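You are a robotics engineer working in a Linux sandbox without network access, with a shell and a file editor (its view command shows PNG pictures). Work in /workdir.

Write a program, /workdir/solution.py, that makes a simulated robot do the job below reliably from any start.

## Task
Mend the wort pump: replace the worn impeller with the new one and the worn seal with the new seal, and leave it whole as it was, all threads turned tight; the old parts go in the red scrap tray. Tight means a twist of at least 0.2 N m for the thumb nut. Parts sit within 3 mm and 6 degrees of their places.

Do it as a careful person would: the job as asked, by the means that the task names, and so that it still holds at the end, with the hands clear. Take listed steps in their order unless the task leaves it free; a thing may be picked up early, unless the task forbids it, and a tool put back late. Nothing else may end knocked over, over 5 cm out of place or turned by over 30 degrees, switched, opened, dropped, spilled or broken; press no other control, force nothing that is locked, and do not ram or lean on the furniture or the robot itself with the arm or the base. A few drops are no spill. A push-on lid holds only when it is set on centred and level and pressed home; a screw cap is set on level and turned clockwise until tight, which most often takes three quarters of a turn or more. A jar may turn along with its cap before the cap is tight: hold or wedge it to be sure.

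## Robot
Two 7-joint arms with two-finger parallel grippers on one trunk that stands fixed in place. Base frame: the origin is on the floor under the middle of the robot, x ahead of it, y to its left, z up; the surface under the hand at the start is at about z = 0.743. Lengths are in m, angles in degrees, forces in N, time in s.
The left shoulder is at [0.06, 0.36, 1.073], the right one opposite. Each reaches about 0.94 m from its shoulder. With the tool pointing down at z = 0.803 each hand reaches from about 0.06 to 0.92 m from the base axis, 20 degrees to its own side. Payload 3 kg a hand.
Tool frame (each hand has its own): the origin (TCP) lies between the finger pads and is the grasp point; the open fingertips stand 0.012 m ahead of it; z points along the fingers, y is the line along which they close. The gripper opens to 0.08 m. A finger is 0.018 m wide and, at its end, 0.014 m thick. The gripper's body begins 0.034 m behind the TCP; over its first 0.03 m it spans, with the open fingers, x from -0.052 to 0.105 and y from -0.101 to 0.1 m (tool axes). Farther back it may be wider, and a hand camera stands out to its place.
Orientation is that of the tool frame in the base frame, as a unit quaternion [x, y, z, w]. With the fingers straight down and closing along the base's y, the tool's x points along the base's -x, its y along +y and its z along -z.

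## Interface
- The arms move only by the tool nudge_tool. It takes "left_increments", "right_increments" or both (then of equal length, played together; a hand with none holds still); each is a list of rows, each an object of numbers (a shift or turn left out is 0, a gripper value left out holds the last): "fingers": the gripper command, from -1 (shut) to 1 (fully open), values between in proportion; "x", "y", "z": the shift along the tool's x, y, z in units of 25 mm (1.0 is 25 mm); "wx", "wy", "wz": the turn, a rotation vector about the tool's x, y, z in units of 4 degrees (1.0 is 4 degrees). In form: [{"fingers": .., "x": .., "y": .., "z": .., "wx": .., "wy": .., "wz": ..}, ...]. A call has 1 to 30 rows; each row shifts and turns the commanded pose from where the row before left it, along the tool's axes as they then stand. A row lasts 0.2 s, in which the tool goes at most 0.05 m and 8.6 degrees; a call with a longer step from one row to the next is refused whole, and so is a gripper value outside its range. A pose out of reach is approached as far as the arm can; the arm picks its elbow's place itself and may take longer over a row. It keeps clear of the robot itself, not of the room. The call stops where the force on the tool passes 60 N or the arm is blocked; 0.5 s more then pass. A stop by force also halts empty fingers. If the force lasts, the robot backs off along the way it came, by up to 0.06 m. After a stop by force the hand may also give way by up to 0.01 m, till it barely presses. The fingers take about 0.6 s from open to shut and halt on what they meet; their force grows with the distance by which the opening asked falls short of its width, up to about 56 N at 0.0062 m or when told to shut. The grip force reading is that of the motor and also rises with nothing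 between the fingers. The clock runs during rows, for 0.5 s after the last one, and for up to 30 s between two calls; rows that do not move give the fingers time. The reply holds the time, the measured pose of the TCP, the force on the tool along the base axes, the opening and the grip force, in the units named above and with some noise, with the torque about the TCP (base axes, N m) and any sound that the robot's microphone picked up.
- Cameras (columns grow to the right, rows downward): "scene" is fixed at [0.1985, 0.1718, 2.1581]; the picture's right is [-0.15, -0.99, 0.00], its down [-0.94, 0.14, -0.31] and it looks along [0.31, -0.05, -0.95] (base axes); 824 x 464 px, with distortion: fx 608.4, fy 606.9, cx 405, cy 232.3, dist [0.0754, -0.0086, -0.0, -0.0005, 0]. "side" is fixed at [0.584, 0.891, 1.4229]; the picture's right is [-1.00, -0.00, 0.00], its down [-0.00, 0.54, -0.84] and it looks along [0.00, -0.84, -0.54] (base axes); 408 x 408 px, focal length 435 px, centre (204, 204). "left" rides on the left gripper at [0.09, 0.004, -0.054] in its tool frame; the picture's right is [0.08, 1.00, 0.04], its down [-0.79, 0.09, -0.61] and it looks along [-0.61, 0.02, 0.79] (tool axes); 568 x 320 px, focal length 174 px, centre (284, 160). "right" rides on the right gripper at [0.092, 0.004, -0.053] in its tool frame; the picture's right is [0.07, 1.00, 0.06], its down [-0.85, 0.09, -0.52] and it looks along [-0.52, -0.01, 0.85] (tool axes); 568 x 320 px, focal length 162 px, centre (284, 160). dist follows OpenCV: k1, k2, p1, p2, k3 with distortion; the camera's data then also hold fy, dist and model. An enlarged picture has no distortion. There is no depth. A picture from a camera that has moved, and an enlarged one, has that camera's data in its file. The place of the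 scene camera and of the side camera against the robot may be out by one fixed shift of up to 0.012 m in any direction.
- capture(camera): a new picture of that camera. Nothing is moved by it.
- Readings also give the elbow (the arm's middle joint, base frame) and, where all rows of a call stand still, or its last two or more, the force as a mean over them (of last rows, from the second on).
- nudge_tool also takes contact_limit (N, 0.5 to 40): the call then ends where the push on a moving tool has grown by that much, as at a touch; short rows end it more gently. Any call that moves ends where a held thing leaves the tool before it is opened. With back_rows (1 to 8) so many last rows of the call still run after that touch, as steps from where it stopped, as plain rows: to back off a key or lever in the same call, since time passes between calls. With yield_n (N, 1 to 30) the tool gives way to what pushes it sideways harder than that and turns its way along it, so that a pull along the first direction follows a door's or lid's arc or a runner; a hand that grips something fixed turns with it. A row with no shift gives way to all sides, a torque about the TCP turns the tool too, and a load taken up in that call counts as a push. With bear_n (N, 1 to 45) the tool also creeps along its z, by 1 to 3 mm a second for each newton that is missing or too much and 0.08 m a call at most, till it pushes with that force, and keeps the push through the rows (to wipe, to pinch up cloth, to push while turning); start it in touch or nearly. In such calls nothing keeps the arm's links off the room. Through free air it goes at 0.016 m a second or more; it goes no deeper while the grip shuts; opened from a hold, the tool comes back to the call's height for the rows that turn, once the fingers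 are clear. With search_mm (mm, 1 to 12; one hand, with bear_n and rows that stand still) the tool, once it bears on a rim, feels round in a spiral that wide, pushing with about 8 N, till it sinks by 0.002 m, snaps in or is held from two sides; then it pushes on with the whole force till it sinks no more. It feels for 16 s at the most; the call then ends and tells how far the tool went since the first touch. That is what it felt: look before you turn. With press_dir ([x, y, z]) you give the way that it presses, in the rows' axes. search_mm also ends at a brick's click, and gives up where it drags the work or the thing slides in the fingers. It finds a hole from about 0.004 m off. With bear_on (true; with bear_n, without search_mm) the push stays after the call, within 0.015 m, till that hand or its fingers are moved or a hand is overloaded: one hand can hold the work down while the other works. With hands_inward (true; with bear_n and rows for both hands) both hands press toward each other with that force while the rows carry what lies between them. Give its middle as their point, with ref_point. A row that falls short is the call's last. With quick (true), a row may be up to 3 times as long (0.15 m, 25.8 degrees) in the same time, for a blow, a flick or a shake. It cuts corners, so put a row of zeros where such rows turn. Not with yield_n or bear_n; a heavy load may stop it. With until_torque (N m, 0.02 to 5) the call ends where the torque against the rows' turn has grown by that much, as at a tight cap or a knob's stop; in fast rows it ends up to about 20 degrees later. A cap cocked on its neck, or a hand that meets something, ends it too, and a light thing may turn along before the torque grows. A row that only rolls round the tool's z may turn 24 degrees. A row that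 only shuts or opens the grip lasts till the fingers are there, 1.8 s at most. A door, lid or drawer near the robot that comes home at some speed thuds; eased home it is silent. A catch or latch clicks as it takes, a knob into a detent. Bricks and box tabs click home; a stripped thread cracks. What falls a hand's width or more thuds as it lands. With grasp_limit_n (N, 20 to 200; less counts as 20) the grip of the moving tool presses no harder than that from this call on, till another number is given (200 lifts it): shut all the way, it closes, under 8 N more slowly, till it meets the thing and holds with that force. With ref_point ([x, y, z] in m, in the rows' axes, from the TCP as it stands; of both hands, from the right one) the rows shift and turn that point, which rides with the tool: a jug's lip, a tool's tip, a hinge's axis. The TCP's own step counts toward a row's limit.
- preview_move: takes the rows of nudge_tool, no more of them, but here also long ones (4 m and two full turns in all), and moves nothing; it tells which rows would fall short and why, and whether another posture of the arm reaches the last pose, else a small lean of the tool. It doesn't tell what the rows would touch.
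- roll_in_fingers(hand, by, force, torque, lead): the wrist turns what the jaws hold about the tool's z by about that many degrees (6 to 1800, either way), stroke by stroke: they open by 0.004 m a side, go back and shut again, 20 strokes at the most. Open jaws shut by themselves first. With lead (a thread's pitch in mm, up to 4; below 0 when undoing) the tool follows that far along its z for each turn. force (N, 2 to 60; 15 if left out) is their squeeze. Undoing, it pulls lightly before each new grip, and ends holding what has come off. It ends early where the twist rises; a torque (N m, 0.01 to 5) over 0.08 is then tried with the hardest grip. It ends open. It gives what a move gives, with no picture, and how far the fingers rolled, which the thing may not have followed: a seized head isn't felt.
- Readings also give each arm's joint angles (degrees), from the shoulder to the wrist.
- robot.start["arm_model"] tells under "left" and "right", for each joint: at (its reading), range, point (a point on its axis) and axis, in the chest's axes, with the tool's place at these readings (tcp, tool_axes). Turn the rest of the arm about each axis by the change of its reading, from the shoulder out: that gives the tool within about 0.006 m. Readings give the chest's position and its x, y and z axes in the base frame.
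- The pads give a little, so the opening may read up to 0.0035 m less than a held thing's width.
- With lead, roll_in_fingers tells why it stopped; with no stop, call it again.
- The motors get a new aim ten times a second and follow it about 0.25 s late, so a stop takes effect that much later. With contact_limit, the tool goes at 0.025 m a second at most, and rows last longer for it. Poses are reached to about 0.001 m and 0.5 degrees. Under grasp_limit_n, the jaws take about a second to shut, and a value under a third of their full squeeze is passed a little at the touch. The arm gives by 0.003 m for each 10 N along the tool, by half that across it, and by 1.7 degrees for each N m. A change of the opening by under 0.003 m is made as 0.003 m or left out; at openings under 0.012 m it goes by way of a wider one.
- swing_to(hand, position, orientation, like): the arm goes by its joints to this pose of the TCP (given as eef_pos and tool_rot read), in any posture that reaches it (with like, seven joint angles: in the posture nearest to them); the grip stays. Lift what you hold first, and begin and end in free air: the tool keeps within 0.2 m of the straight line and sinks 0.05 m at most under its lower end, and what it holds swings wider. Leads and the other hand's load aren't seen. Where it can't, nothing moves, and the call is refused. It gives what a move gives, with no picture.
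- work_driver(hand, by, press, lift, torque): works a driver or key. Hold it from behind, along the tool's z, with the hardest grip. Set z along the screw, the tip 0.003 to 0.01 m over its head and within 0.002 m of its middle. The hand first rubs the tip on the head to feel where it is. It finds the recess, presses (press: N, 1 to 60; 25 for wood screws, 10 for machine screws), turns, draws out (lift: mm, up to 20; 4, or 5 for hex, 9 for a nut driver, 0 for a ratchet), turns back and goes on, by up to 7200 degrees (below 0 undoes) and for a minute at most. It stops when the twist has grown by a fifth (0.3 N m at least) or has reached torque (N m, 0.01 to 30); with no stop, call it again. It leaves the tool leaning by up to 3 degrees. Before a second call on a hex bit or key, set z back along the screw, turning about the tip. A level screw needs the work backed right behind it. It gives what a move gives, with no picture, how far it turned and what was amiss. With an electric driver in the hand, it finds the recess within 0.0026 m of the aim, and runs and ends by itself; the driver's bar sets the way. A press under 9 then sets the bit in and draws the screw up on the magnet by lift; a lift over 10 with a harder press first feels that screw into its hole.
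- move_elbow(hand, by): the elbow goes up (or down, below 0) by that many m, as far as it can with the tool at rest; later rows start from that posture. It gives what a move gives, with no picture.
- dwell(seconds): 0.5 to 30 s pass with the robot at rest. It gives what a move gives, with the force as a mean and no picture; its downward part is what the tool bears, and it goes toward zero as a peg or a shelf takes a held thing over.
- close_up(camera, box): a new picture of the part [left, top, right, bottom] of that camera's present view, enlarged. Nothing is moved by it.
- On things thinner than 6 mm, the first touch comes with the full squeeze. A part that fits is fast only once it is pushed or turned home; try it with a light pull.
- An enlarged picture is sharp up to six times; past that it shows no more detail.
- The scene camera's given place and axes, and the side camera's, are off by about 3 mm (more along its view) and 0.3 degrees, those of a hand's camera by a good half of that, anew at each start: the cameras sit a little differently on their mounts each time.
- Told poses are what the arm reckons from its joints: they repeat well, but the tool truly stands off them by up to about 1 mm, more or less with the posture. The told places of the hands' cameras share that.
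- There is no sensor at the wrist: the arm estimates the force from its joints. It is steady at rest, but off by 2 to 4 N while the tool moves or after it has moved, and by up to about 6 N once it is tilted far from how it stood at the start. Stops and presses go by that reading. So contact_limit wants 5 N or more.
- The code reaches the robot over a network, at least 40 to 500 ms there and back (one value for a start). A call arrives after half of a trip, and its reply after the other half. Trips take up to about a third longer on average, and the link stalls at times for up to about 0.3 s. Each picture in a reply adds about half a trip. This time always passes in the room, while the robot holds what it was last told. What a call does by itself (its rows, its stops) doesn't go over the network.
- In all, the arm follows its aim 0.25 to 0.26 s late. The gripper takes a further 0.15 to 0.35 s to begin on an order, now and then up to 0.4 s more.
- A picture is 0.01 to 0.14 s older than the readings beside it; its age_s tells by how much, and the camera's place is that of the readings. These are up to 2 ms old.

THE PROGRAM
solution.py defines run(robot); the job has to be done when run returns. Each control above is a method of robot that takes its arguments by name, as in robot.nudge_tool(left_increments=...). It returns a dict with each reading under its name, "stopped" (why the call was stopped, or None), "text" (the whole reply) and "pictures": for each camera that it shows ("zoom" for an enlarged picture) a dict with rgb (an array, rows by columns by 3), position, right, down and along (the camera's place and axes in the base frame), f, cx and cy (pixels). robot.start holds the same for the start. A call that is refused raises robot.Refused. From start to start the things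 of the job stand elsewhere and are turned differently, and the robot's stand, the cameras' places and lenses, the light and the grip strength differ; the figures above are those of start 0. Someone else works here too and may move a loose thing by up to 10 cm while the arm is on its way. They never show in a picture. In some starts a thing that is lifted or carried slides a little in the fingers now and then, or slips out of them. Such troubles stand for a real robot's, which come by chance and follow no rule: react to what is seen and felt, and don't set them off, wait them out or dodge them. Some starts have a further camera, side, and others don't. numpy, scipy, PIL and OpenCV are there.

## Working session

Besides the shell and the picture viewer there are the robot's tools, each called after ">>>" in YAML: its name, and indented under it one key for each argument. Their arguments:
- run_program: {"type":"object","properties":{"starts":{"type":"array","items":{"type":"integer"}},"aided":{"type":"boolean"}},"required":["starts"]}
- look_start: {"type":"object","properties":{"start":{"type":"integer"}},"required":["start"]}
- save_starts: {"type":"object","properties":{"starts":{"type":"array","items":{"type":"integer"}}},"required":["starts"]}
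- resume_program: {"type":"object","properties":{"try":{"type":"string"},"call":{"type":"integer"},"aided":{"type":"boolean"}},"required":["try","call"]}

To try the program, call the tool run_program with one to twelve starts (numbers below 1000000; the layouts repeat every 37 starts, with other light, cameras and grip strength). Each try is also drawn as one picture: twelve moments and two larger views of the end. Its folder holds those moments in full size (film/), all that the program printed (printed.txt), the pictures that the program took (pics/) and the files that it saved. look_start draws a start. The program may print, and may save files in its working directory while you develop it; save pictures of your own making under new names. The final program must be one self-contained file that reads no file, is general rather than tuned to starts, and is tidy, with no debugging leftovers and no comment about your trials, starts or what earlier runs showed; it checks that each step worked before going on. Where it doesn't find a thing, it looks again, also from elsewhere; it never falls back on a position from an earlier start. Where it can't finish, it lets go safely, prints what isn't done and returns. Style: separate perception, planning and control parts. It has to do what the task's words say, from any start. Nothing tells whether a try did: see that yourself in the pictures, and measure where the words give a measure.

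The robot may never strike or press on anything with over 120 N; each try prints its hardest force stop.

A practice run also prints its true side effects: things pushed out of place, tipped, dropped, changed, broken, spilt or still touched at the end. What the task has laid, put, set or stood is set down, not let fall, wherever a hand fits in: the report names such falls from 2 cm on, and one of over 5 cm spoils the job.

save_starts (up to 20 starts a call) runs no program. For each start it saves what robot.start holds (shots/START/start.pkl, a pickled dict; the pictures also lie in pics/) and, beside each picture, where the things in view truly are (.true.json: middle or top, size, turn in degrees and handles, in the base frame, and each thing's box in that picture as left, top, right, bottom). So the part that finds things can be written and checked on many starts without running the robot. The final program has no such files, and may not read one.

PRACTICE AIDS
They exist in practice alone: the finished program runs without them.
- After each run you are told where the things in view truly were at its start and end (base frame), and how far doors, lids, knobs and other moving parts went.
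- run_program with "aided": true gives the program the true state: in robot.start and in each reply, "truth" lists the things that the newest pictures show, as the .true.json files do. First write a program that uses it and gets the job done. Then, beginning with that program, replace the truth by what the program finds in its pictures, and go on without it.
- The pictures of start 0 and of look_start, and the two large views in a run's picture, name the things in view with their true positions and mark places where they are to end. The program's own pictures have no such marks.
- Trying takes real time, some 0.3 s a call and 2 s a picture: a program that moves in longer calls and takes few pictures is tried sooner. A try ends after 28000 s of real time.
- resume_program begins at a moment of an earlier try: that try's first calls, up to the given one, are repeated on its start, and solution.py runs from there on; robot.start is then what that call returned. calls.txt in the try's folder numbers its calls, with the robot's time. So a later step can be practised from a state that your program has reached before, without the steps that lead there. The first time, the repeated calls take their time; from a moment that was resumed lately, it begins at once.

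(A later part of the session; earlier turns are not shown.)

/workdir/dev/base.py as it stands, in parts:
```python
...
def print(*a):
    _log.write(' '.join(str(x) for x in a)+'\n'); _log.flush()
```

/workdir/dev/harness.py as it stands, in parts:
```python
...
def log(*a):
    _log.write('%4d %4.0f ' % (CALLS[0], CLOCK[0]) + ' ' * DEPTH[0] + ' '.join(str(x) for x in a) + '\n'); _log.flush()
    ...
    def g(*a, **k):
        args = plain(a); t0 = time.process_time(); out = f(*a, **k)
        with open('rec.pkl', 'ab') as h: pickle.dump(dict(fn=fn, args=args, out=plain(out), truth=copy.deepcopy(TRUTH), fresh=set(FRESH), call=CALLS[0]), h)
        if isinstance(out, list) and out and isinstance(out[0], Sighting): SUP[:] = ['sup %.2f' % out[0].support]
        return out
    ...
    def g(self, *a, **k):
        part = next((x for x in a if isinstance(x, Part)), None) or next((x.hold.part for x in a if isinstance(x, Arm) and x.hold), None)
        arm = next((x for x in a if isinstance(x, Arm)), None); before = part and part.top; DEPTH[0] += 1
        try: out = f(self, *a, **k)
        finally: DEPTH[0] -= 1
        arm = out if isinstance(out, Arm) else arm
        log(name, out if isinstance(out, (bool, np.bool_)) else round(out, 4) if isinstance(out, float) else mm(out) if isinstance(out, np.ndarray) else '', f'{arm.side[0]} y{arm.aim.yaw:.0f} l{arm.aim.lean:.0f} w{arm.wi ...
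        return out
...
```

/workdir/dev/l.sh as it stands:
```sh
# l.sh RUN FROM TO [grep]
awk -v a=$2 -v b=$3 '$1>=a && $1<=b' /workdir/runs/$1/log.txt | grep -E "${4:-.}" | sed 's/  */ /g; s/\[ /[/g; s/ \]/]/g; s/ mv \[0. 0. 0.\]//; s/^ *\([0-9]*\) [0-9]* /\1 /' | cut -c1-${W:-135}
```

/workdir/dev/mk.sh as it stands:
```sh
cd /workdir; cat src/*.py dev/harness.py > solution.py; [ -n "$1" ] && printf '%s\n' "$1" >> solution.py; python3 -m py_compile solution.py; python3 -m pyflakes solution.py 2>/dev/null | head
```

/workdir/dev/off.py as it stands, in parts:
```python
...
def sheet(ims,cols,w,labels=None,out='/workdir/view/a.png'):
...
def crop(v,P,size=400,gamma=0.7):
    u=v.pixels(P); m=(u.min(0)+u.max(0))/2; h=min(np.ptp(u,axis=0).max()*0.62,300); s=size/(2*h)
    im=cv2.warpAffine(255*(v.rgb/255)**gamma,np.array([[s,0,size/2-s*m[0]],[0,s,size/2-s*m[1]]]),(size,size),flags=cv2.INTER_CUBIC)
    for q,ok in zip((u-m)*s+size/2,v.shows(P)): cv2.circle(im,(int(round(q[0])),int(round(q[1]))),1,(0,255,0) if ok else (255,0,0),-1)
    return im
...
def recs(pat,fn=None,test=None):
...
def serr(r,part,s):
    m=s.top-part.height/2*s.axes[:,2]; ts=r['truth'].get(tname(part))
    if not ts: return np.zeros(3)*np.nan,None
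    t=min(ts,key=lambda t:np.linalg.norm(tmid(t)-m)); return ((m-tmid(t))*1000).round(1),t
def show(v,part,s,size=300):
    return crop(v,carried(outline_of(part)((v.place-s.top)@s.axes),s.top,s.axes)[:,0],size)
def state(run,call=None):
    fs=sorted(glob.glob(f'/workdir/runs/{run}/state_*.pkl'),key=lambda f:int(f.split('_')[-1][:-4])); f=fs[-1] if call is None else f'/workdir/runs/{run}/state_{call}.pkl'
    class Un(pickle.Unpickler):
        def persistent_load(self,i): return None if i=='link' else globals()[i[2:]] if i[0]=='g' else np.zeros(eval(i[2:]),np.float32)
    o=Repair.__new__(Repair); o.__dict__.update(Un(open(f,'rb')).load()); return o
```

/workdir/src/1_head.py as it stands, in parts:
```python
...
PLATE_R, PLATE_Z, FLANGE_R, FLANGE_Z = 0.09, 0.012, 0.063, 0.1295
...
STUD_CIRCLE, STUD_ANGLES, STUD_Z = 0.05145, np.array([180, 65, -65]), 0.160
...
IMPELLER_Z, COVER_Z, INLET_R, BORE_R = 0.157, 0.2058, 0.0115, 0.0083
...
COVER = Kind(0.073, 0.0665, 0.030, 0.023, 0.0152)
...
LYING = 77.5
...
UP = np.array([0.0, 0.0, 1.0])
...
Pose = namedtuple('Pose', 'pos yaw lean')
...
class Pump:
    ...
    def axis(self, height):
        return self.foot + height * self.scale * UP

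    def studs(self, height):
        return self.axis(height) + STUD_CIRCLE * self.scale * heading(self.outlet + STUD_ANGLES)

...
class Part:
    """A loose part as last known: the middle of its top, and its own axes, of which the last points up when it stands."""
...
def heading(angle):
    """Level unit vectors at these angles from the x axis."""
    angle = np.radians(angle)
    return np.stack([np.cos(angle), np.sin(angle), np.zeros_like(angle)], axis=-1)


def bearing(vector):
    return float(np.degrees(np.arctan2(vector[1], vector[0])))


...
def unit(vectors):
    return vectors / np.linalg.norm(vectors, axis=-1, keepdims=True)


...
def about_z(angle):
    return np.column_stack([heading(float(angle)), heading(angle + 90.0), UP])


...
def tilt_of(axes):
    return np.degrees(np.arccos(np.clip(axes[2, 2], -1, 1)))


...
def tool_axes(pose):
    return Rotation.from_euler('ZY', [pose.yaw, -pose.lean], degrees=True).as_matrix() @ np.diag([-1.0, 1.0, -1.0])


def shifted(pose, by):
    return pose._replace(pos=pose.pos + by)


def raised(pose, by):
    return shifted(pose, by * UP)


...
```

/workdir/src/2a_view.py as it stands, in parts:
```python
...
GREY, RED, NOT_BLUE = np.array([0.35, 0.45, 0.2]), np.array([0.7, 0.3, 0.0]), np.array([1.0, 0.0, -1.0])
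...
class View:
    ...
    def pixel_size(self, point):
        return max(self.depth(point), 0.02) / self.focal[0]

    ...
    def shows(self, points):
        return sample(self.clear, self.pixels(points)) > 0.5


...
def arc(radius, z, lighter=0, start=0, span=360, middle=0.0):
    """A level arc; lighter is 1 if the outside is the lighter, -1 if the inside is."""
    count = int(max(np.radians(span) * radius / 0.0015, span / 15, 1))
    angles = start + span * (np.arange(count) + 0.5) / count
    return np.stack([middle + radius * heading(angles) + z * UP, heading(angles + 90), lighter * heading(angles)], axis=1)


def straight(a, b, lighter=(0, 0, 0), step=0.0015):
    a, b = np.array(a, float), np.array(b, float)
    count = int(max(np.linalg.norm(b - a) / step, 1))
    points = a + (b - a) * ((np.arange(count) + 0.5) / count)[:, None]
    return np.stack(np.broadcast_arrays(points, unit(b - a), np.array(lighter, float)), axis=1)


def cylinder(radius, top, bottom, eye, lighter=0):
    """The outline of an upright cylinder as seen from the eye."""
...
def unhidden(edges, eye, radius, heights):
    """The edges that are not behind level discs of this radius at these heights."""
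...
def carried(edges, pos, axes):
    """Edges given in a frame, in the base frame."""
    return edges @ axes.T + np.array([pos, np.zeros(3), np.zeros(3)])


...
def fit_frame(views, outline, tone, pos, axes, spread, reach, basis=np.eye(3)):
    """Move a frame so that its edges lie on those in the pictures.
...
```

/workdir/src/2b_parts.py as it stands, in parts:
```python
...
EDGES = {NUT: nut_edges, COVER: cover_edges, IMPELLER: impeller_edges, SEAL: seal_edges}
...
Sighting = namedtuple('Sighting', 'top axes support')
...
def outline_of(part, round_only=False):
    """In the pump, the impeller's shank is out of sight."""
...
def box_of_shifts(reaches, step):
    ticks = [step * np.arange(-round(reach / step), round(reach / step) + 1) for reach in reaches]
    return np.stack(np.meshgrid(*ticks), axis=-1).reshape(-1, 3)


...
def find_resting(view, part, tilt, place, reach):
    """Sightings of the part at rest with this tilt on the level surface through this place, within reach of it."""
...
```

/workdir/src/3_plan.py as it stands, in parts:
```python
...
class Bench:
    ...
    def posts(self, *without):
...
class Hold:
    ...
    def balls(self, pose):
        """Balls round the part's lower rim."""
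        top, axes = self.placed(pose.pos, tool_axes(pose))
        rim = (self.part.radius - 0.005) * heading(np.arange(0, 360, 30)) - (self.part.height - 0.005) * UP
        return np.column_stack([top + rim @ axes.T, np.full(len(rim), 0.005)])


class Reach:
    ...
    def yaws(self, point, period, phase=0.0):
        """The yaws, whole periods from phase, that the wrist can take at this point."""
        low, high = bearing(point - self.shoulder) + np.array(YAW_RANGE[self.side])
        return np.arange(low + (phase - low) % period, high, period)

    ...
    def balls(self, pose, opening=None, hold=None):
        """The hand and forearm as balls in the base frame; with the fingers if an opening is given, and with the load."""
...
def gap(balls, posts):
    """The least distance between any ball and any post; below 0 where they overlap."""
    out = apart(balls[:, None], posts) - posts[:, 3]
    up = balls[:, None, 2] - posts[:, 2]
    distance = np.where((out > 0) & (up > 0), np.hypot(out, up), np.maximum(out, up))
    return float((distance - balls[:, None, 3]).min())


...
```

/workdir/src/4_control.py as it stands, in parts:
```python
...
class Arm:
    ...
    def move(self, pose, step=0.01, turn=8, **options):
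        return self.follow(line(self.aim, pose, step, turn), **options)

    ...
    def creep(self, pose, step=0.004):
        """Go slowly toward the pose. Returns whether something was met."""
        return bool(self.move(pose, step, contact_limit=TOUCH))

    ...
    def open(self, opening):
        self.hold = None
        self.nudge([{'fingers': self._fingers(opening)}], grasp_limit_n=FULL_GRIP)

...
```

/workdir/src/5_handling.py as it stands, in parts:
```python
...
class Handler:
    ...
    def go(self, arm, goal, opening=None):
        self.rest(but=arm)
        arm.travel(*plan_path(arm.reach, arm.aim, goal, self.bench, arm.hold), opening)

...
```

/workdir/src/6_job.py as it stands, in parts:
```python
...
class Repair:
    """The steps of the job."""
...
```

```bash
cd /workdir && grep -h "slipped" runs/*/log.txt | sed 's/.*TROUBLE//' | sort | uniq -c; grep -l "cover slipped" runs/*/log.txt; ls runs | wc -l; for f in $(grep -l "cover slipped" runs/*/log.txt); do echo $f; grep -A4 "cover slipped" $f | cut -c1-150; done
```

```text
      5  the cover slipped out of the fingers
      2  the new impeller slipped out of the fingers
      8  the nut 1 slipped out of the fingers
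      2  the nut 2 slipped out of the fingers
      4  the nut 3 slipped out of the fingers
      5  the worn impeller slipped out of the fingers
      2  the worn seal slipped out of the fingers
runs/057_start7/log.txt
runs/060_start2/log.txt
runs/060_start26/log.txt
runs/060_start35/log.txt
123
runs/057_start7/log.txt
 415  785 TROUBLE the cover slipped out of the fingers
 422  794 accept True  cover [0.645 0.622 0.78 ] tilt 0/0 ERR [-0.7  0.2 -1. ] dy 0.2 mv [   0.9   64.2 -213. ]  search 0.87
 422  794 ===== put the cover on
 425  802 accept True  cover [0.644 0.624 0.78 ] tilt 0/0 ERR [-1.8  1.8 -1. ] dy 0.4 mv [-1.1  1.6  0. ]  confirm 0.94
 429  808  gauge  l y-82 l0 w24.1 cover [0.644 0.624 0.78 ] tilt 0/0 ERR [-1.1  0.8 -1. ] dy 0.4 mv [0. 0. 0.]  sup 0.93
--
 430  812 TROUBLE the cover slipped out of the fingers
 437  821 accept True  cover [0.653 0.635 0.78 ] tilt 0/0 ERR [-0.7  0.3 -1. ] dy -0.1 mv [   8.6   11.8 -178.3]  search 0.87
 437  821 ===== put the cover on
 440  829 accept True  cover [0.651 0.637 0.78 ] tilt 0/0 ERR [-1.8  1.8 -1. ] dy 0.0 mv [-1.1  1.4  0. ]  confirm 0.95
 444  835  gauge  l y-74 l0 w24.1 cover [0.652 0.637 0.78 ] tilt 0/0 ERR [-0.7  1.8 -1. ] dy 0.0 mv [0. 0. 0.]  sup 0.90
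runs/060_start2/log.txt
 471  909 TROUBLE the cover slipped out of the fingers
 479  918 accept True  cover [ 0.519 -0.     0.77 ] tilt 0/0 ERR [ 0.6 -1.7  0.2] dy 0.4 mv [  4.1   9.1 -69.2]  search 0.86
 479  918 ===== put the cover on
 482  924 accept True  cover [0.519 0.001 0.77 ] tilt 0/0 ERR [ 0.2 -0.1  0.2] dy 0.5 mv [-0.3  1.6  0. ]  confirm 0.92
 486  930  gauge  l y-85 l0 w21.6 cover [0.519 0.001 0.77 ] tilt 0/0 ERR [-0.3 -0.1  0.2] dy 0.5 mv [0. 0. 0.]  sup 0.93
runs/060_start26/log.txt
 457  842 TROUBLE the cover slipped out of the fingers
 465  852 accept True  cover [0.359 0.127 0.767] tilt 0/0 ERR [ 1.2 -2.3  0.6] dy -0.1 mv [ 10.2   1.8 -76.3]  search 0.93
 465  852 ===== put the cover on
 468  858 accept True  cover [0.357 0.128 0.767] tilt 0/0 ERR [-0.6 -0.9  0.6] dy -0.3 mv [-1.9  1.4  0. ]  confirm 0.95
 472  864  gauge  l y-90 l0 w23.0 cover [0.358 0.128 0.767] tilt 0/0 ERR [-0.4 -0.9  0.6] dy -0.3 mv [0. 0. 0.]  sup 0.93
runs/060_start35/log.txt
 274  456 TROUBLE the cover slipped out of the fingers
 288  464 accept False  cover [0.573 0.227 0.97 ] tilt 0/0 ERR [-119.   -30.9   54.4] dy -0.1 mv [0. 0. 0.]  search 0.00
 302  488 accept False  cover [0.573 0.227 0.97 ] tilt 0/0 ERR [-119.   -30.9   54.4] dy -0.1 mv [0. 0. 0.]  search 0.00
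 329  493 accept False  cover [0.573 0.227 0.97 ] tilt 0/0 ERR [-119.   -30.9   54.4] dy -0.1 mv [0. 0. 0.]  search 0.00
 435  711 accept False  cover [0.573 0.227 0.97 ] tilt 0/0 ERR [-119.   -30.9   54.4] dy -0.1 mv [0. 0. 0.]  search 0.00
```

```bash
cd /workdir && python3 - <<'E'
exec(open('/workdir/dev/off.py').read())
ims=[];labs=[];seen=set()
c=np.array([0.50,0.18,0.77])
for r in recs('060_start35',['find_resting'],test=lambda r:r['call']>280):
    v=r['args'][0]
    if r['call'] in seen: continue
    seen.add(r['call'])
    P=c+box_of_shifts((0.06,0.06,0.0),0.06)
    if v.shows(P).mean()>0.8:
        print(r['call'],v.cam,v.place,round(v.pixel_size(c)*1000,2),r['args'][3],r['args'][4])
        ims.append(crop(v,P,300)); labs.append(r['call'])
sheet(ims[:12],4,300,labs[:12])
E
```

```text
282 scene [0.405 0.361 1.758] 0.83 [0.488  0.218  0.7322] 0.04
283 scene [0.405 0.361 1.758] 0.83 [0.588  0.326  0.7322] 0.04
284 scene [0.405 0.361 1.758] 0.79 [0.732  0.242  0.7322] 0.04
285 scene [0.405 0.361 1.758] 0.8 [0.736  0.294  0.7322] 0.04
291 left [0.4065 0.1985 1.1349] 1.13 [0.488  0.218  0.7322] 0.04
295 left [0.5168 0.3699 1.1351] 1.13 [0.588  0.326  0.7322] 0.04
306 scene [0.405 0.361 1.758] 0.92 [0.6925 0.2561 0.88  ] 0.01
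307 scene [0.405 0.361 1.758] 0.91 [0.6921 0.256  0.8696] 0.063
308 scene [0.405 0.361 1.758] 0.9 [0.5727 0.2275 0.7322] 0.14
310 scene [0.405 0.361 1.758] 0.96 [0.3127 0.2275 0.7322] 0.14
312 scene [0.405 0.361 1.758] 0.95 [0.5727 0.4875 0.7322] 0.14
313 scene [0.405 0.361 1.758] 0.91 [ 0.3127 -0.0325  0.7322] 0.14
315 scene [0.405 0.361 1.758] 1.03 [0.3127 0.4875 0.7322] 0.14
323 scene [0.405 0.361 1.758] 1.1 [0.3127 0.7475 0.7322] 0.14
332 left [0.7738 0.2754 1.136 ] 2.15 [0.6925 0.2561 0.88  ] 0.01
338 left [0.4913 0.2079 1.1353] 1.1 [0.5727 0.2275 0.7322] 0.14
350 left [0.2283 0.2294 1.0122] 1.65 [0.3127 0.2275 0.7322] 0.14
387 left [0.8686 0.2867 1.1475] 2.77 [1.0927 0.2275 0.7322] 0.14
396 right [ 0.2841 -0.3561  1.0109] 2.72 [ 0.3127 -0.2925  0.7322] 0.14
402 right [ 0.8233 -0.1866  1.146 ] 3.34 [ 1.0927 -0.0325  0.7322] 0.14
411 left [0.8611 0.4895 1.1472] 2.94 [1.0927 0.4875 0.7322] 0.14
421 right [ 0.8549 -0.3849  1.0118] 3.45 [ 1.0927 -0.2925  0.7322] 0.14
426 left [0.7999 0.6727 1.1469] 3.58 [1.0927 0.7475 0.7322] 0.14
```

View /workdir/view/a.png

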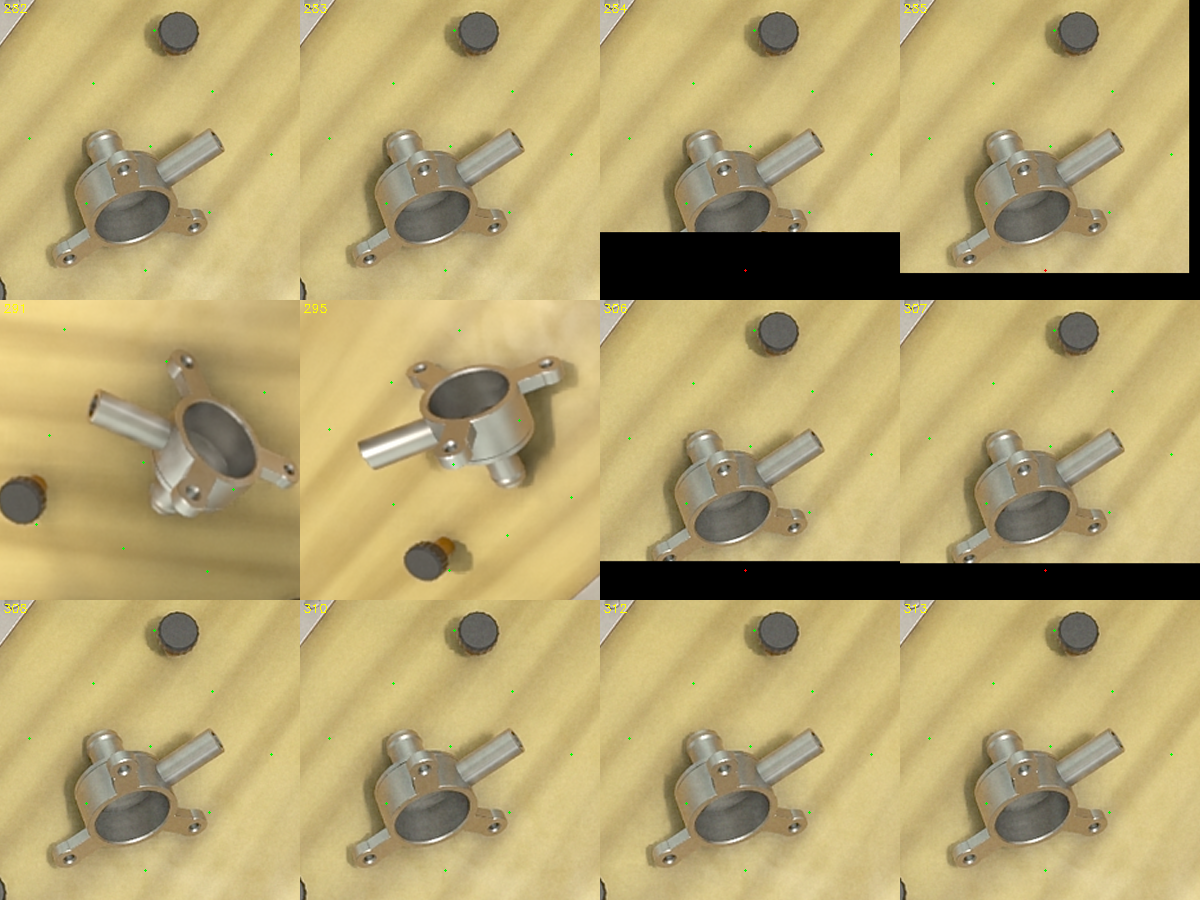

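```bash
cd /workdir && cp -r src dev/src_060 && cat > dev/t_cover.py <<'E'
exec(open('/workdir/dev/off.py').read())
RIN=0.025
def cover_edges(eye):
    hole, z = STUD_CIRCLE * heading(0.0), -0.058 if eye[2] > -0.06 else -0.0665
    lug = np.vstack([arc(0.0032, z, middle=hole), arc(0.0092, z, 0, -120, 240, hole)]
                    + [straight((0.031, y, z), (0.045, y, z)) for y in (-0.008, 0.008)])
    flank = 0.008 * unit(np.cross(heading(0.0), eye + 0.0465 * UP))
    limbs = np.vstack([carried(lug, np.zeros(3), about_z(angle)) for angle in STUD_ANGLES]
                      + [straight(side + (0.032, 0, -0.0465), side + (0.07, 0, -0.0465)) for side in (flank, -flank)])
    inlet, limbs = (unhidden(edges, eye, 0.03, np.linspace(-0.0357, -0.066, 7)) for edges in (cylinder(INLET_R, 0, -0.0357, eye), limbs))
    if unit(eye)[2] < 0.1:
        return [inlet[::2], cylinder(0.03, -0.0357, -0.0665, eye)[::2], arc(RIN, z, 1) if z < -0.06 else arc(BORE_R, 0, 1)], [limbs]
    body, limbs = (unhidden(edges, eye, INLET_R, np.linspace(0, -0.035, 8)) for edges in (arc(0.0302, -0.0357), limbs))
    return [arc(BORE_R, 0, 1), body[::2]], [limbs]
EDGES[COVER]=cover_edges
Part.rise=lambda self,tilt: INLET_R*self.scale*np.sin(np.radians(tilt))
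vs={}
for r in recs('060_start35',['find_resting'],test=lambda r:r['call'] in (282,291,295,338,350,308)):
    if r['call'] in vs: continue
    v,part=r['args'][:2]; vs[r['call']]=v
    t0=time.time(); s=find_resting(v,part,117,np.array([0.488,0.218,0.7322]),0.04)
    print(r['call'],[(x.top.round(4),round(bearing(x.axes[:,2])),round(bearing(x.axes[2])),round(x.support,2)) for x in s[:2]],round(time.time()-t0,1))
    if r['call']==282: best=s[0]
V=[vs[k] for k in (282,291,295,338)]
for RIN in (0.024,0.025,0.0255,0.026,0.0265):
    top,axes,sup=fit_frame(V,outline_of(part),RED,best.top,best.axes,(0.005,0.005,0.005,10,10,10),0.004)
    print(RIN,top-[0,0,0.7322],tilt_of(axes),bearing(axes[2]),sup)
RIN=0.025
sheet([show(v,part,Sighting(top,axes,1),500) for v in V],2,500)
E
python3 dev/t_cover.py
```

```text
282 [(array([0.531 , 0.2006, 0.7431]), -20, -68, np.float64(0.68)), (array([0.5269, 0.1925, 0.7431]), -29, -62, np.float64(0.56))] 2.1
291 [(array([0.5304, 0.2005, 0.7431]), -20, -72, np.float64(0.71)), (array([0.5277, 0.1932, 0.7431]), -28, -62, np.float64(0.67))] 1.8
295 [(array([0.5286, 0.1988, 0.7431]), -23, -66, np.float64(0.77)), (array([0.527 , 0.1936, 0.7431]), -28, -64, np.float64(0.66))] 1.8
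308 [(array([0.531 , 0.201 , 0.7431]), -20, -68, np.float64(0.7)), (array([0.5265, 0.1927, 0.7431]), -29, -62, np.float64(0.58))] 2.2
338 [(array([0.5305, 0.2002, 0.7431]), -21, 178, np.float64(0.78)), (array([0.5271, 0.1935, 0.7431]), -28, -62, np.float64(0.69))] 1.8
350 [(array([0.5325, 0.2014, 0.7431]), -19, -68, np.float64(0.85)), (array([0.5275, 0.19  , 0.7431]), -31, -60, np.float64(0.8))] 1.7
0.024 [0.5282 0.1979 0.0117] 118.28185693049998 -64.55777203487791 0.7310622569940971
0.025 [0.5287 0.1979 0.0119] 117.66051614358707 -64.63993216247022 0.776790695004017
0.0255 [0.5289 0.1978 0.0118] 117.23547844695611 -64.83955870150362 0.7898439166690286
0.026 [0.529  0.1976 0.0115] 116.80576383530152 -64.81393227559667 0.775300454941803
0.0265 [0.5291 0.1976 0.011 ] 116.51143901894794 -64.82696720148807 0.7296472041261844
```

View /workdir/view/a.png

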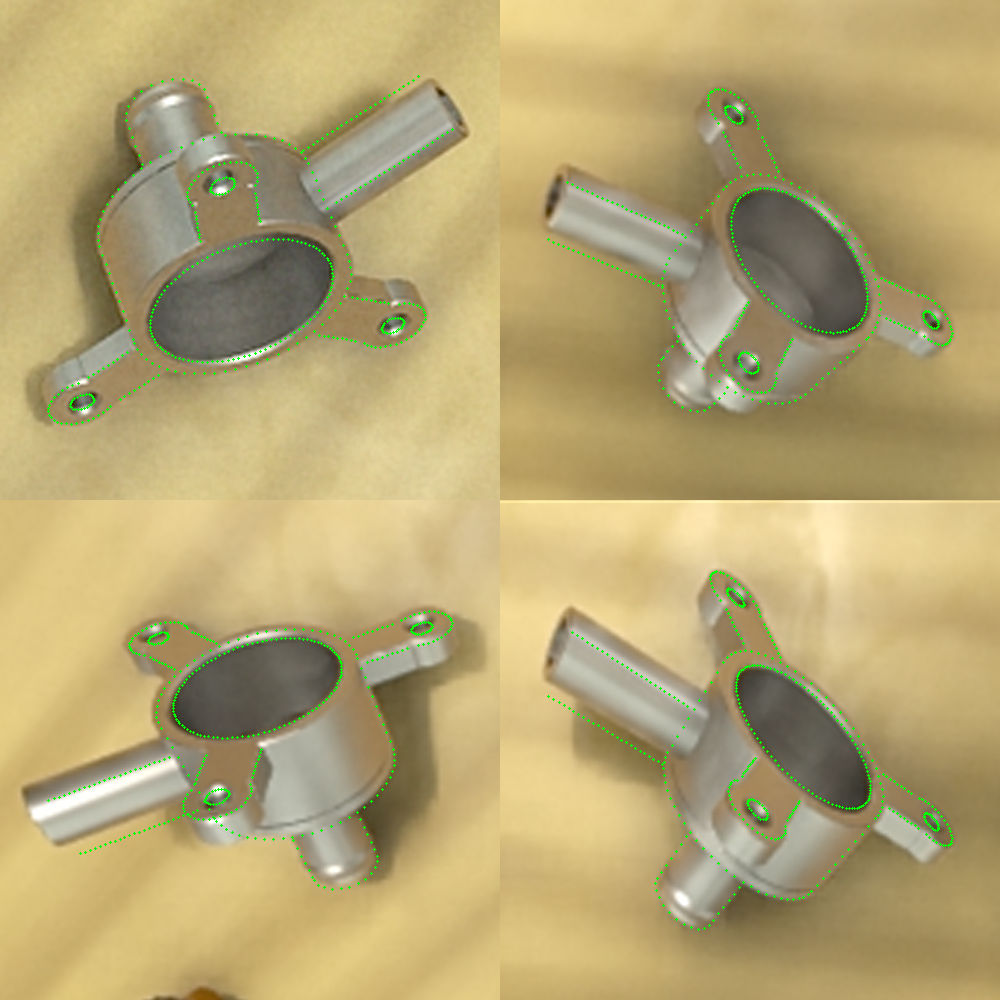

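```bash
cd /workdir && sed -e 's/0\.0465/ZO/g; s/^RIN=0.025$/RIN=0.0255;ZO=0.0465;RO=0.008/; s/flank = 0.008/flank = RO/' dev/t_cover.py | sed -e '/^for RIN in/,$d' > /tmp/t.py && cat >> /tmp/t.py <<'E'
for ZO in (0.05,0.051,0.052,0.053,0.054):
  for RO in (0.0075,0.008,0.0085):
    top,axes,sup=fit_frame(V,outline_of(part),RED,best.top,best.axes,(0.005,0.005,0.005,10,10,10),0.004)
    print(ZO,RO,top-[0,0,0.7322],round(tilt_of(axes),1),round(bearing(axes[2]),1),round(sup,3))
E
python3 /tmp/t.py | tail -15; echo; sh dev/l.sh 060_start33 340 400 | head -20; sed -n '/^34[5-9] \|^35[0-9] \|^36[0-5] /p' runs/060_start33/raw.txt | cut -c1-230
```

```text
0.05 0.0075 [0.529  0.1982 0.0121] 117.5 -64.6 0.79
0.05 0.008 [0.529  0.1981 0.0119] 117.5 -64.6 0.783
0.05 0.0085 [0.5289 0.1982 0.0119] 117.5 -64.6 0.766
0.051 0.0075 [0.5291 0.1985 0.0121] 117.6 -64.7 0.785
0.051 0.008 [0.5289 0.1979 0.0119] 117.3 -64.7 0.785
0.051 0.0085 [0.5289 0.1977 0.0121] 117.0 -64.8 0.795
0.052 0.0075 [0.5289 0.1976 0.0122] 117.0 -64.7 0.819
0.052 0.008 [0.5289 0.1977 0.0122] 117.0 -64.7 0.82
0.052 0.0085 [0.5289 0.1979 0.0121] 117.2 -64.7 0.824
0.053 0.0075 [0.5289 0.1979 0.0124] 117.2 -64.5 0.836
0.053 0.008 [0.5289 0.198  0.0123] 117.3 -64.5 0.844
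0.053 0.0085 [0.5289 0.1981 0.0119] 117.5 -64.6 0.825
0.054 0.0075 [0.5291 0.1985 0.0123] 117.6 -64.6 0.82
0.054 0.008 [0.529  0.1984 0.0121] 117.6 -64.6 0.828
0.054 0.0085 [0.529  0.1984 0.012 ] 117.6 -64.7 0.806

342 accept False worn seal [0.743 -0.176 0.743] tilt 0/0 ERR [-0.8 -1. 0.1] confirm 0.00
347 accept True worn seal [0.745 -0.172 0.747] tilt 0/0 ERR [0.6 2.6 4.1] mv [1.4 3.6 4.] search 0.88
347 ===== fit the new impeller
350 accept True new impeller [0.589 0.116 0.759] tilt 0/0 ERR [-0.1 0.9 0.6] dy 0.7 mv [-1.2 -0.3 0.] confirm 0.82
354 grasp False l y-50 l12 w59.7 new impeller [0.589 0.116 0.759] tilt 0/0 ERR [-0.1 0.9 0.6] dy 0.7 
356 accept True new impeller [0.589 0.116 0.759] tilt 0/0 ERR [0.2 0.5 0.6] dy 0.8 mv [0.3 -0.3 0.] confirm 0.77
360 grasp False l y-49 l12 w59.7 new impeller [0.589 0.116 0.759] tilt 0/0 ERR [0.2 0.5 0.6] dy 0.8 
372 accept False new impeller [0.589 0.116 0.759] tilt 0/0 ERR [0.2 0.5 0.6] dy 0.8 search 0.00
383 accept False new impeller [0.589 0.116 0.759] tilt 0/0 ERR [0.2 0.5 0.6] dy 0.8 search 0.00
387 accept True new impeller [0.59 0.116 0.759] tilt 0/0 ERR [1.2 1.3 0.6] dy 0.3 mv [1. 0.8 0.] search 0.78
390 accept True new impeller [0.589 0.116 0.759] tilt 0/0 ERR [0.4 0.6 0.6] dy 0.7 mv [-0.8 -0.7 0.] confirm 0.79
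394 grasp False l y-50 l12 w59.7 new impeller [0.589 0.116 0.759] tilt 0/0 ERR [0.4 0.6 0.6] dy 0.7 
396 accept True new impeller [0.589 0.116 0.759] tilt 0/0 ERR [0.2 0.9 0.6] dy 0.6 mv [-0.2 0.3 0.] confirm 0.81
400 grasp False l y-49 l12 w59.7 new impeller [0.589 0.116 0.759] tilt 0/0 ERR [0.2 0.9 0.6] dy 0.6 
345 r n=2 dz=-0.2 wz=0 f= [] p=[0.2797, -0.6001, 1.123] F=[0.1, 0.9, 1.1] T=0.0 w=0.0206 q=[-48 -43   0 -48] 
349 l n=6 dz=142.4 wz=0 f=0.498 [] p=[0.5893, 0.1157, 0.8367] F=[1.2, -0.1, -2.4] T=-0.18 w=0.0597 q=[ 26  25  -1 -41] 
351 l n=3 dz=24.3 wz=-1 f= [] p=[0.5893, 0.1164, 0.8126] F=[1.3, -1.2, 0.4] T=-0.22 w=0.0597 q=[ 25  28   1 -42] 
352 l n=9 dz=34.2 wz=0 f= [7] p=[0.589, 0.1161, 0.8118] F=[1.8, -1.2, -1.4] T=-0.17 w=0.0597 q=[ 25  28   1 -41]  the force on the tool changed by as much as was asked; the c
353 l n=1 dz=0.0 wz=0 f=0.498 [200] p=[0.5887, 0.1158, 0.8121] F=[0.0, -1.1, -1.2] T=-0.24 w=0.0597 q=[ 25  28   1 -42] 
354 l n=3 dz=-24.3 wz=0 f= [] p=[0.5897, 0.1161, 0.8371] F=[1.4, 0.1, -2.6] T=-0.18 w=0.0597 q=[ 26  25   0 -41] 
355 l n=2 dz=-0.1 wz=-0 f=0.498 [] p=[0.5887, 0.116, 0.8372] F=[1.9, -1.1, -2.4] T=-0.19 w=0.0597 q=[ 26  25   0 -40] 
357 l n=3 dz=24.8 wz=0 f= [] p=[0.59, 0.1152, 0.8129] F=[-0.2, 0.1, 1.1] T=-0.21 w=0.0597 q=[ 26  28   0 -40] 
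358 l n=9 dz=34.2 wz=0 f= [7] p=[0.5898, 0.116, 0.8127] F=[1.8, -0.7, -2.6] T=-0.23 w=0.0597 q=[ 25  28   1 -41]  the force on the tool changed by as much as was asked; the c
359 l n=1 dz=0.0 wz=0 f=0.498 [200] p=[0.589, 0.1148, 0.8133] F=[0.9, -1.2, -1.3] T=-0.28 w=0.0597 q=[ 26  28   0 -40] 
360 l n=3 dz=-23.9 wz=0 f= [] p=[0.589, 0.1164, 0.8371] F=[0.7, -1.0, -1.8] T=-0.2 w=0.0597 q=[ 26  25  -1 -39] 
361 l n=2 dz=0.3 wz=-0 f=0.498 [] p=[0.589, 0.1159, 0.837] F=[0.2, -0.7, -2.3] T=-0.2 w=0.0597 q=[ 26  25  -1 -39] 
362 l n=5 dz=-141.9 wz=0 f= [] p=[0.5899, 0.1157, 0.9821] F=[1.5, -1.5, -3.4] T=-0.14 w=0.0597 q=[ 28   8  -4 -32] 
364 l n=2 dz=0.0 wz=0 f= [] p=[0.28, 0.6003, 1.123] F=[1.1, -0.9, -1.8] T=-0.02 w=0.0597 q=[-48 -43   0 -47] 
```

```bash
cd /workdir && grep "\[7\]" runs/060_start33/raw.txt | awk '$1>350' | cut -c1-110 | head -12; python3 - <<'E'
exec(open('/workdir/dev/off.py').read())
o=state('060_start33',347); pump=o.pump; print(pump.foot,pump.scale,pump.outlet)
pose=Pose(np.array([0.5893,0.1164,0.8122]),-49.5,12.0); T=tool_axes(pose)
print('studs',(pump.studs(STUD_Z)-pose.pos)@T)
rim=pump.axis(FLANGE_Z)+FLANGE_R*pump.scale*heading(np.arange(0,360,15)); L=(rim-pose.pos)@T
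print(L[np.argsort(np.hypot(L[:,0],L[:,1]))[:10]])
reach=o.hands.arms['left'].reach; posts=o.bench.posts(o.parts['new impeller'])
for dz in (0.01,0,-0.01,-0.02,-0.035):
    B=reach.balls(raised(pose,dz),0.06); g=[gap(b[None],posts) for b in B]; i=np.argmin(g); print(dz,i,g[i],(B[i,:3]-pose.pos-dz*UP)@T)
E
ls runs/060_start33/film; grep -n "^35[12] \|^39[0-9] " runs/060_start33/calls.txt | cut -c1-80 | head -4
```

```text
352 l n=9 dz=34.2 wz=0 f= [7] p=[0.589, 0.1161, 0.8118] F=[1.8, -1.2, -1.4] T=-0.17 w=0.0597 q=[ 25  28   1 -4
358 l n=9 dz=34.2 wz=0 f= [7] p=[0.5898, 0.116, 0.8127] F=[1.8, -0.7, -2.6] T=-0.23 w=0.0597 q=[ 25  28   1 -4
392 l n=9 dz=34.2 wz=0 f= [7] p=[0.5897, 0.116, 0.813] F=[-0.3, -0.5, -1.2] T=-0.22 w=0.0597 q=[ 26  28  -1 -4
398 l n=9 dz=34.2 wz=0 f= [7] p=[0.589, 0.1158, 0.8127] F=[-0.2, 0.3, -0.6] T=-0.23 w=0.0597 q=[ 26  28   0 -4
508 l n=9 dz=34.2 wz=0 f= [7] p=[0.5895, 0.1158, 0.8127] F=[-2.7, 1.7, 2.2] T=-0.15 w=0.0597 q=[  2  30  20 -1
514 l n=9 dz=34.2 wz=0 f= [7] p=[0.5898, 0.1163, 0.8125] F=[-0.6, -0.2, -0.5] T=-0.21 w=0.0597 q=[  2  30  20 
523 l n=9 dz=34.2 wz=0 f= [7] p=[0.5895, 0.1164, 0.8129] F=[1.5, -1.3, 0.1] T=-0.13 w=0.0597 q=[  2  30  20 -1
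529 l n=9 dz=34.2 wz=0 f= [7] p=[0.5889, 0.1163, 0.8118] F=[-0.8, 0.1, -0.3] T=-0.3 w=0.0597 q=[  2  30  20 -1
[0.6915 0.0825 0.7365] 1.0213799805636532 -77.23605887393467
studs [[-0.0628  0.0801 -0.0763]
 [-0.1493  0.0875 -0.058 ]
 [-0.1059  0.0032 -0.0672]]
[[-0.05    0.0192 -0.0472]
 [-0.0425  0.0342 -0.0488]
 [-0.061   0.0067 -0.0449]
 [-0.0391  0.0506 -0.0495]
 [-0.0748 -0.0024 -0.0419]
 [-0.04    0.0674 -0.0493]
 [-0.0904 -0.0076 -0.0386]
 [-0.0451  0.0834 -0.0483]
 [-0.1068 -0.0085 -0.0351]
 [-0.054   0.0975 -0.0464]]
0.01 7 0.013606275481722014 [-0.008  0.063 -0.052]
0 7 0.013039583958639276 [-0.008  0.063 -0.052]
-0.01 7 0.013039583958639276 [-0.008  0.063 -0.052]
-0.02 18 0.010391853012309174 [-0.032  0.    -0.075]
-0.035 18 0.01019591042709116 [-0.032  0.    -0.075]
00_0s.png
01_54s.png
02_134s.png
03_269s.png
04_529s.png
05_684s.png
06_846s.png
07_1166s.png
08_1524s.png
09_1885s.png
10_2200s.png
11_2393s.png
351:351 632.6 s nudge_tool
352:352 633.8 s nudge_tool
390:390 691.1 s close_up
391:391 692.6 s nudge_tool
```

```bash
cd /workdir && cat > dev/x2.py <<'E'
RESUME = ('060_start33', 347, 'fit the new impeller'); UNTIL = 'fit the new impeller'; CAP[:] = [700, 15]
def fit_impeller(self):
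    h, arm = self.hands, self.fitter
    stud = self.pump.studs(STUD_Z)[0]; out = bearing(stud - self.pump.foot)
    for sign, xs in ((-1, (0.027, 0.034, 0.041, 0.048, 0.056)), (1, (0.027, 0.036, 0.05, 0.07, 0.09, 0.11))):
        yaw = arm.reach.yaws(stud, 360, out + (180 if sign < 0 else 0))
        if not len(yaw): log('no yaw', sign); continue
        first = True
        for x in xs:
            row = []
            for y in (-0.095, -0.07, -0.045, -0.02, 0, 0.02, 0.045, 0.07, 0.095):
                pose = Pose(stud, yaw[0], 0.0); pose = shifted(pose, -tool_axes(pose) @ (sign * x, y, 0))
                if first: h.go(arm, raised(pose, 0.03), 0.02); first = False
                arm.move(raised(pose, 0.02)); arm.move(raised(pose, -0.025))
                hit = arm.creep(raised(pose, -0.085))
                row.append('%5.0f%s' % (1000 * (arm.pos[2] - stud[2]), '*' if hit else ' '))
                arm.move(raised(pose, 0.02), 0.02)
            log('PROBE x', sign * x, ' '.join(row))
Repair.fit_impeller = fit_impeller
E
sh dev/mk.sh "$(cat dev/x2.py)"
```

```text
(no output)
```

>>> resume_program:
  try: "060_start33"
  call: 347
  aided: true

```text
start 33: the program ran to its end; ended at 1014 s after 182 calls; force stops 0; side effects: none; picture: runs/061_start33/film.png
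truly, at the start (base frame, m): new impeller middle [0.589, 0.115, 0.758], turned -103.0 degrees; new seal middle [0.617, 0.283, 0.754], turned -157.0 degrees; pump cover middle [0.692, 0.076, 0.912], turned -78.0 degrees; thumb nut middle [0.742, 0.069, 0.908], turned -78.0 degrees; thumb nut middle [0.68, 0.133, 0.909], turned -166.0 degrees; thumb nut middle [0.648, 0.05, 0.909], turned -74.0 degrees; worn impeller middle [0.69, 0.081, 0.875], turned -78.0 degrees; scrap tray top [0.712, -0.213, 0.741], turned -29.0 degrees; seal rest middle [0.619, 0.285, 0.744], turned -60.0 degrees
truly, at the end (base frame, m): new impeller middle [0.589, 0.115, 0.758], turned -103.0 degrees; new seal middle [0.617, 0.283, 0.754], turned -157.0 degrees; pump cover middle [0.426, -0.167, 0.77], turned -78.0 degrees; thumb nut middle [0.499, 0.003, 0.757], turned 28.0 degrees; thumb nut middle [0.574, -0.085, 0.757], turned 75.0 degrees; thumb nut middle [0.5, 0.185, 0.757], turned 121.0 degrees; worn impeller middle [0.694, -0.249, 0.763], turned -153.0 degrees; worn seal middle [0.744, -0.175, 0.743], turned -80.0 degrees; scrap tray top [0.712, -0.213, 0.741], turned -29.0 degrees; seal rest middle [0.619, 0.285, 0.744], turned -60.0 degrees; red scrap tray middle [0.712, -0.213, 0.752], turned -29.0 degrees
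The pump is mended.
```

```bash
cd /workdir && cat runs/061_start33/log.txt
```

```text
 347    0 ===== fit the new impeller
 385  702 PROBE x -0.027   -68*   -67*   -67*   -67*   -66*   -67*   -67*   -67*   -68*
 421  780 PROBE x -0.034   -85    -85    -77*   -77*   -46*   -77*   -77*   -78*   -85 
 457  858 PROBE x -0.041   -85    -85    -77*   -77*   -46*   -77*   -78*   -85    -85 
 493  934 PROBE x -0.048   -85    -85    -78*   -77*   -46*   -47*   -77*   -85    -86 
 529 1014 PROBE x -0.056   -85    -85    -86    -78*   -77*   -77*   -84    -85    -85 
 529 1014 no yaw 1
```

```bash
cd /workdir && sed -i 's/self.pump.studs(STUD_Z)\[0\]/self.pump.studs(STUD_Z)[2]/; s/for sign, xs in .*/for sign, xs in ((1, (0.034, 0.045, 0.058, 0.072, 0.086, 0.1, 0.114)),):/; s/for y in (-0.095.*/for y in (-0.06, -0.04, -0.027, -0.014, 0.004, 0.022, 0.035, 0.05):/' dev/x2.py && sh dev/mk.sh "$(cat dev/x2.py)"; cat dev/x2.py | head -12
```

```text
RESUME = ('060_start33', 347, 'fit the new impeller'); UNTIL = 'fit the new impeller'; CAP[:] = [700, 15]
def fit_impeller(self):
    h, arm = self.hands, self.fitter
    stud = self.pump.studs(STUD_Z)[2]; out = bearing(stud - self.pump.foot)
    for sign, xs in ((1, (0.034, 0.045, 0.058, 0.072, 0.086, 0.1, 0.114)),):
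        yaw = arm.reach.yaws(stud, 360, out + (180 if sign < 0 else 0))
        if not len(yaw): log('no yaw', sign); continue
        first = True
        for x in xs:
            row = []
            for y in (-0.06, -0.04, -0.027, -0.014, 0.004, 0.022, 0.035, 0.05):
                pose = Pose(stud, yaw[0], 0.0); pose = shifted(pose, -tool_axes(pose) @ (sign * x, y, 0))
```

>>> resume_program:
  try: "060_start33"
  call: 347
  aided: true

```text
start 33: the program ran to its end; ended at 1100 s after 226 calls; force stops 0; side effects: none; picture: runs/062_start33/film.png
truly, at the start (base frame, m): new impeller middle [0.589, 0.115, 0.758], turned -103.0 degrees; new seal middle [0.617, 0.283, 0.754], turned -157.0 degrees; pump cover middle [0.692, 0.076, 0.912], turned -78.0 degrees; thumb nut middle [0.742, 0.069, 0.908], turned -78.0 degrees; thumb nut middle [0.68, 0.133, 0.909], turned -166.0 degrees; thumb nut middle [0.648, 0.05, 0.909], turned -74.0 degrees; worn impeller middle [0.69, 0.081, 0.875], turned -78.0 degrees; scrap tray top [0.712, -0.213, 0.741], turned -29.0 degrees; seal rest middle [0.619, 0.285, 0.744], turned -60.0 degrees
truly, at the end (base frame, m): new impeller middle [0.589, 0.115, 0.758], turned -103.0 degrees; new seal middle [0.617, 0.283, 0.754], turned -157.0 degrees; pump cover middle [0.426, -0.167, 0.77], turned -78.0 degrees; thumb nut middle [0.499, 0.003, 0.757], turned 28.0 degrees; thumb nut middle [0.574, -0.085, 0.757], turned 75.0 degrees; thumb nut middle [0.5, 0.185, 0.757], turned 121.0 degrees; worn impeller middle [0.694, -0.249, 0.763], turned -153.0 degrees; worn seal middle [0.744, -0.175, 0.743], turned -80.0 degrees; scrap tray top [0.712, -0.213, 0.741], turned -29.0 degrees; seal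 rest middle [0.619, 0.285, 0.744], turned -60.0 degrees; red scrap tray middle [0.712, -0.213, 0.752], turned -29.0 degrees
The pump is mended.
```

```bash
cd /workdir && cat runs/062_start33/log.txt
```

```text
 347    0 ===== fit the new impeller
 381  694 PROBE x 0.034   -82    -82    -68*   -68*   -58*   -68*   -68*   -69*
 413  760 PROBE x 0.045   -82*   -77*   -67*   -67*   -52*   -68*   -68*   -82*
 445  826 PROBE x 0.058   -82*   -83    -68*   -67*   -68*   -68*   -71*   -82*
 477  895 PROBE x 0.072   -83    -82    -82*   -76*   -71*   -76*   -82    -83 
 509  963 PROBE x 0.086   -85    -83    -81*   -81*   -56*   -82*   -82*   -83 
 541 1031 PROBE x 0.1   -84    -85    -82    -82    -55*   -83    -81*   -85 
 573 1100 PROBE x 0.114   -85    -85    -84    -85    -85    -85    -85    -85 
```

```bash
cd /workdir && sh dev/l.sh 060_start31 325 400 | head -24; python3 - <<'E'
exec(open('/workdir/dev/off.py').read())
ims=[];labs=[]
for r in recs('060_start31',['find_resting'],test=lambda r:340<r['call']<420):
    v,part,tilt,place,reach=r['args']
    if reach<0.03 and tilt==LYING:
        s=r['out'][0]; print(r['id'],[ (serr(r,part,s)[0],round(s.support,2)) for s in r['out'][:3]],serr(r,part,s)[1], unit((v.place-s.top)@s.axes), np.linalg.norm(v.place-s.top))
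        ims.append(show(v,part,s,450)); labs.append(r['call'])
sheet(ims[:2],2,450,labs)
E
```

```text
327 gauge l y-2 l26 w44.2 new impeller [0.924 0.325 0.753] tilt 0/0 ERR [0.2 -0.6 0.1] dy -0.0 sup 0.50
327 grasp True l y-2 l26 w44.2 new impeller [0.924 0.325 0.753] tilt 0/0 ERR [0.2 -0.6 0.1] dy -0.0 
328 !MOVED new impeller [0.924 0.326 0.753] -> [0.92 0.299 0.751] -160.0 166.0 78
328 TROUBLE the new impeller slipped out of the fingers
343 accept True new impeller [0.92 0.299 0.752] tilt 77/77 ERR [-1.1 0.1 0.8] dy -16.6 mv [-10.4 -46.3 -95.4] search 0.74
343 ===== fit the new impeller
346 accept True new impeller [0.925 0.3 0.752] tilt 77/77 ERR [4.5 1. 0.8] dy -23.8 mv [5.8 0.8 0.] confirm 0.56
349 accept False new impeller [0.925 0.3 0.752] tilt 77/77 ERR [4.5 1. 0.8] dy -23.8 confirm 0.00
361 accept False new impeller [0.925 0.3 0.752] tilt 77/77 ERR [4.5 1. 0.8] dy -23.8 search 0.00
367 accept True new impeller [0.928 0.304 0.752] tilt 77/77 ERR [6.5 4.9 0.8] dy -27.9 mv [28. 17.9 0.] search 0.82
379 accept False new impeller [0.928 0.304 0.752] tilt 77/77 ERR [6.5 4.9 0.8] dy -27.9 search 0.00
390 accept True new impeller [0.928 0.304 0.752] tilt 77/77 ERR [7.2 5.4 0.8] dy 16.8 mv [1.1 2.3 -0.] search 0.65
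394 accept True new impeller [0.922 0.3 0.752] tilt 78/77 ERR [0.8 0.8 0.8] dy -23.7 mv [-33.6 -20. 0.] confirm 0.70
398 accept False new impeller [0.922 0.3 0.752] tilt 78/77 ERR [0.8 0.8 0.8] dy -23.7 confirm 0.00
060s31/346 [(array([4.5, 1. , 0.8]), np.float64(0.56)), (array([-0.5,  1.4,  0.8]), np.float64(0.38)), (array([1.9, 0.6, 0.8]), np.float64(0.28))] {'name': 'new impeller', 'centre': [0.921, 0.299, 0.751], 'size': [0.045, 0.045, 0.043], 'yaw': 167.0, 'tilt': 77, 'foot_top_z': [0.718, 0.784]} [-0.7247  0.6843 -0.0809] 0.13299769234550565
060s31/349 [(array([-0.8,  1.7,  0.8]), np.float64(0.29)), (array([-0.4,  0.6,  0.8]), np.float64(0.26)), (array([-5.5,  4.3,  0.8]), np.float64(0.22))] {'name': 'new impeller', 'centre': [0.921, 0.299, 0.751], 'size': [0.045, 0.045, 0.043], 'yaw': 167.0, 'tilt': 77, 'foot_top_z': [0.718, 0.784]} [-0.6369  0.7597 -0.1314] 0.12043959993047679
060s31/394 [(array([0.8, 0.8, 0.8]), np.float64(0.7)), (array([0. , 1. , 0.8]), np.float64(0.63)), (array([1. , 0.9, 0.8]), np.float64(0.42))] {'name': 'new impeller', 'centre': [0.921, 0.299, 0.751], 'size': [0.045, 0.045, 0.043], 'yaw': 167.0, 'tilt': 77, 'foot_top_z': [0.718, 0.784]} [0.504  0.8616 0.0598] 0.16949922877310938
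060s31/398 [(array([-0.8,  1.2,  0.8]), np.float64(0.28)), (array([ 0.7, -0.8,  0.8]), np.float64(0.26)), (array([-4.9,  1.6,  0.8]), np.float64(0.22))] {'name': 'new impeller', 'centre': [0.921, 0.299, 0.751], 'size': [0.045, 0.045, 0.043], 'yaw': 167.0, 'tilt': 77, 'foot_top_z': [0.718, 0.784]} [ 0.0203  0.9959 -0.0877] 0.1213805218366917
```

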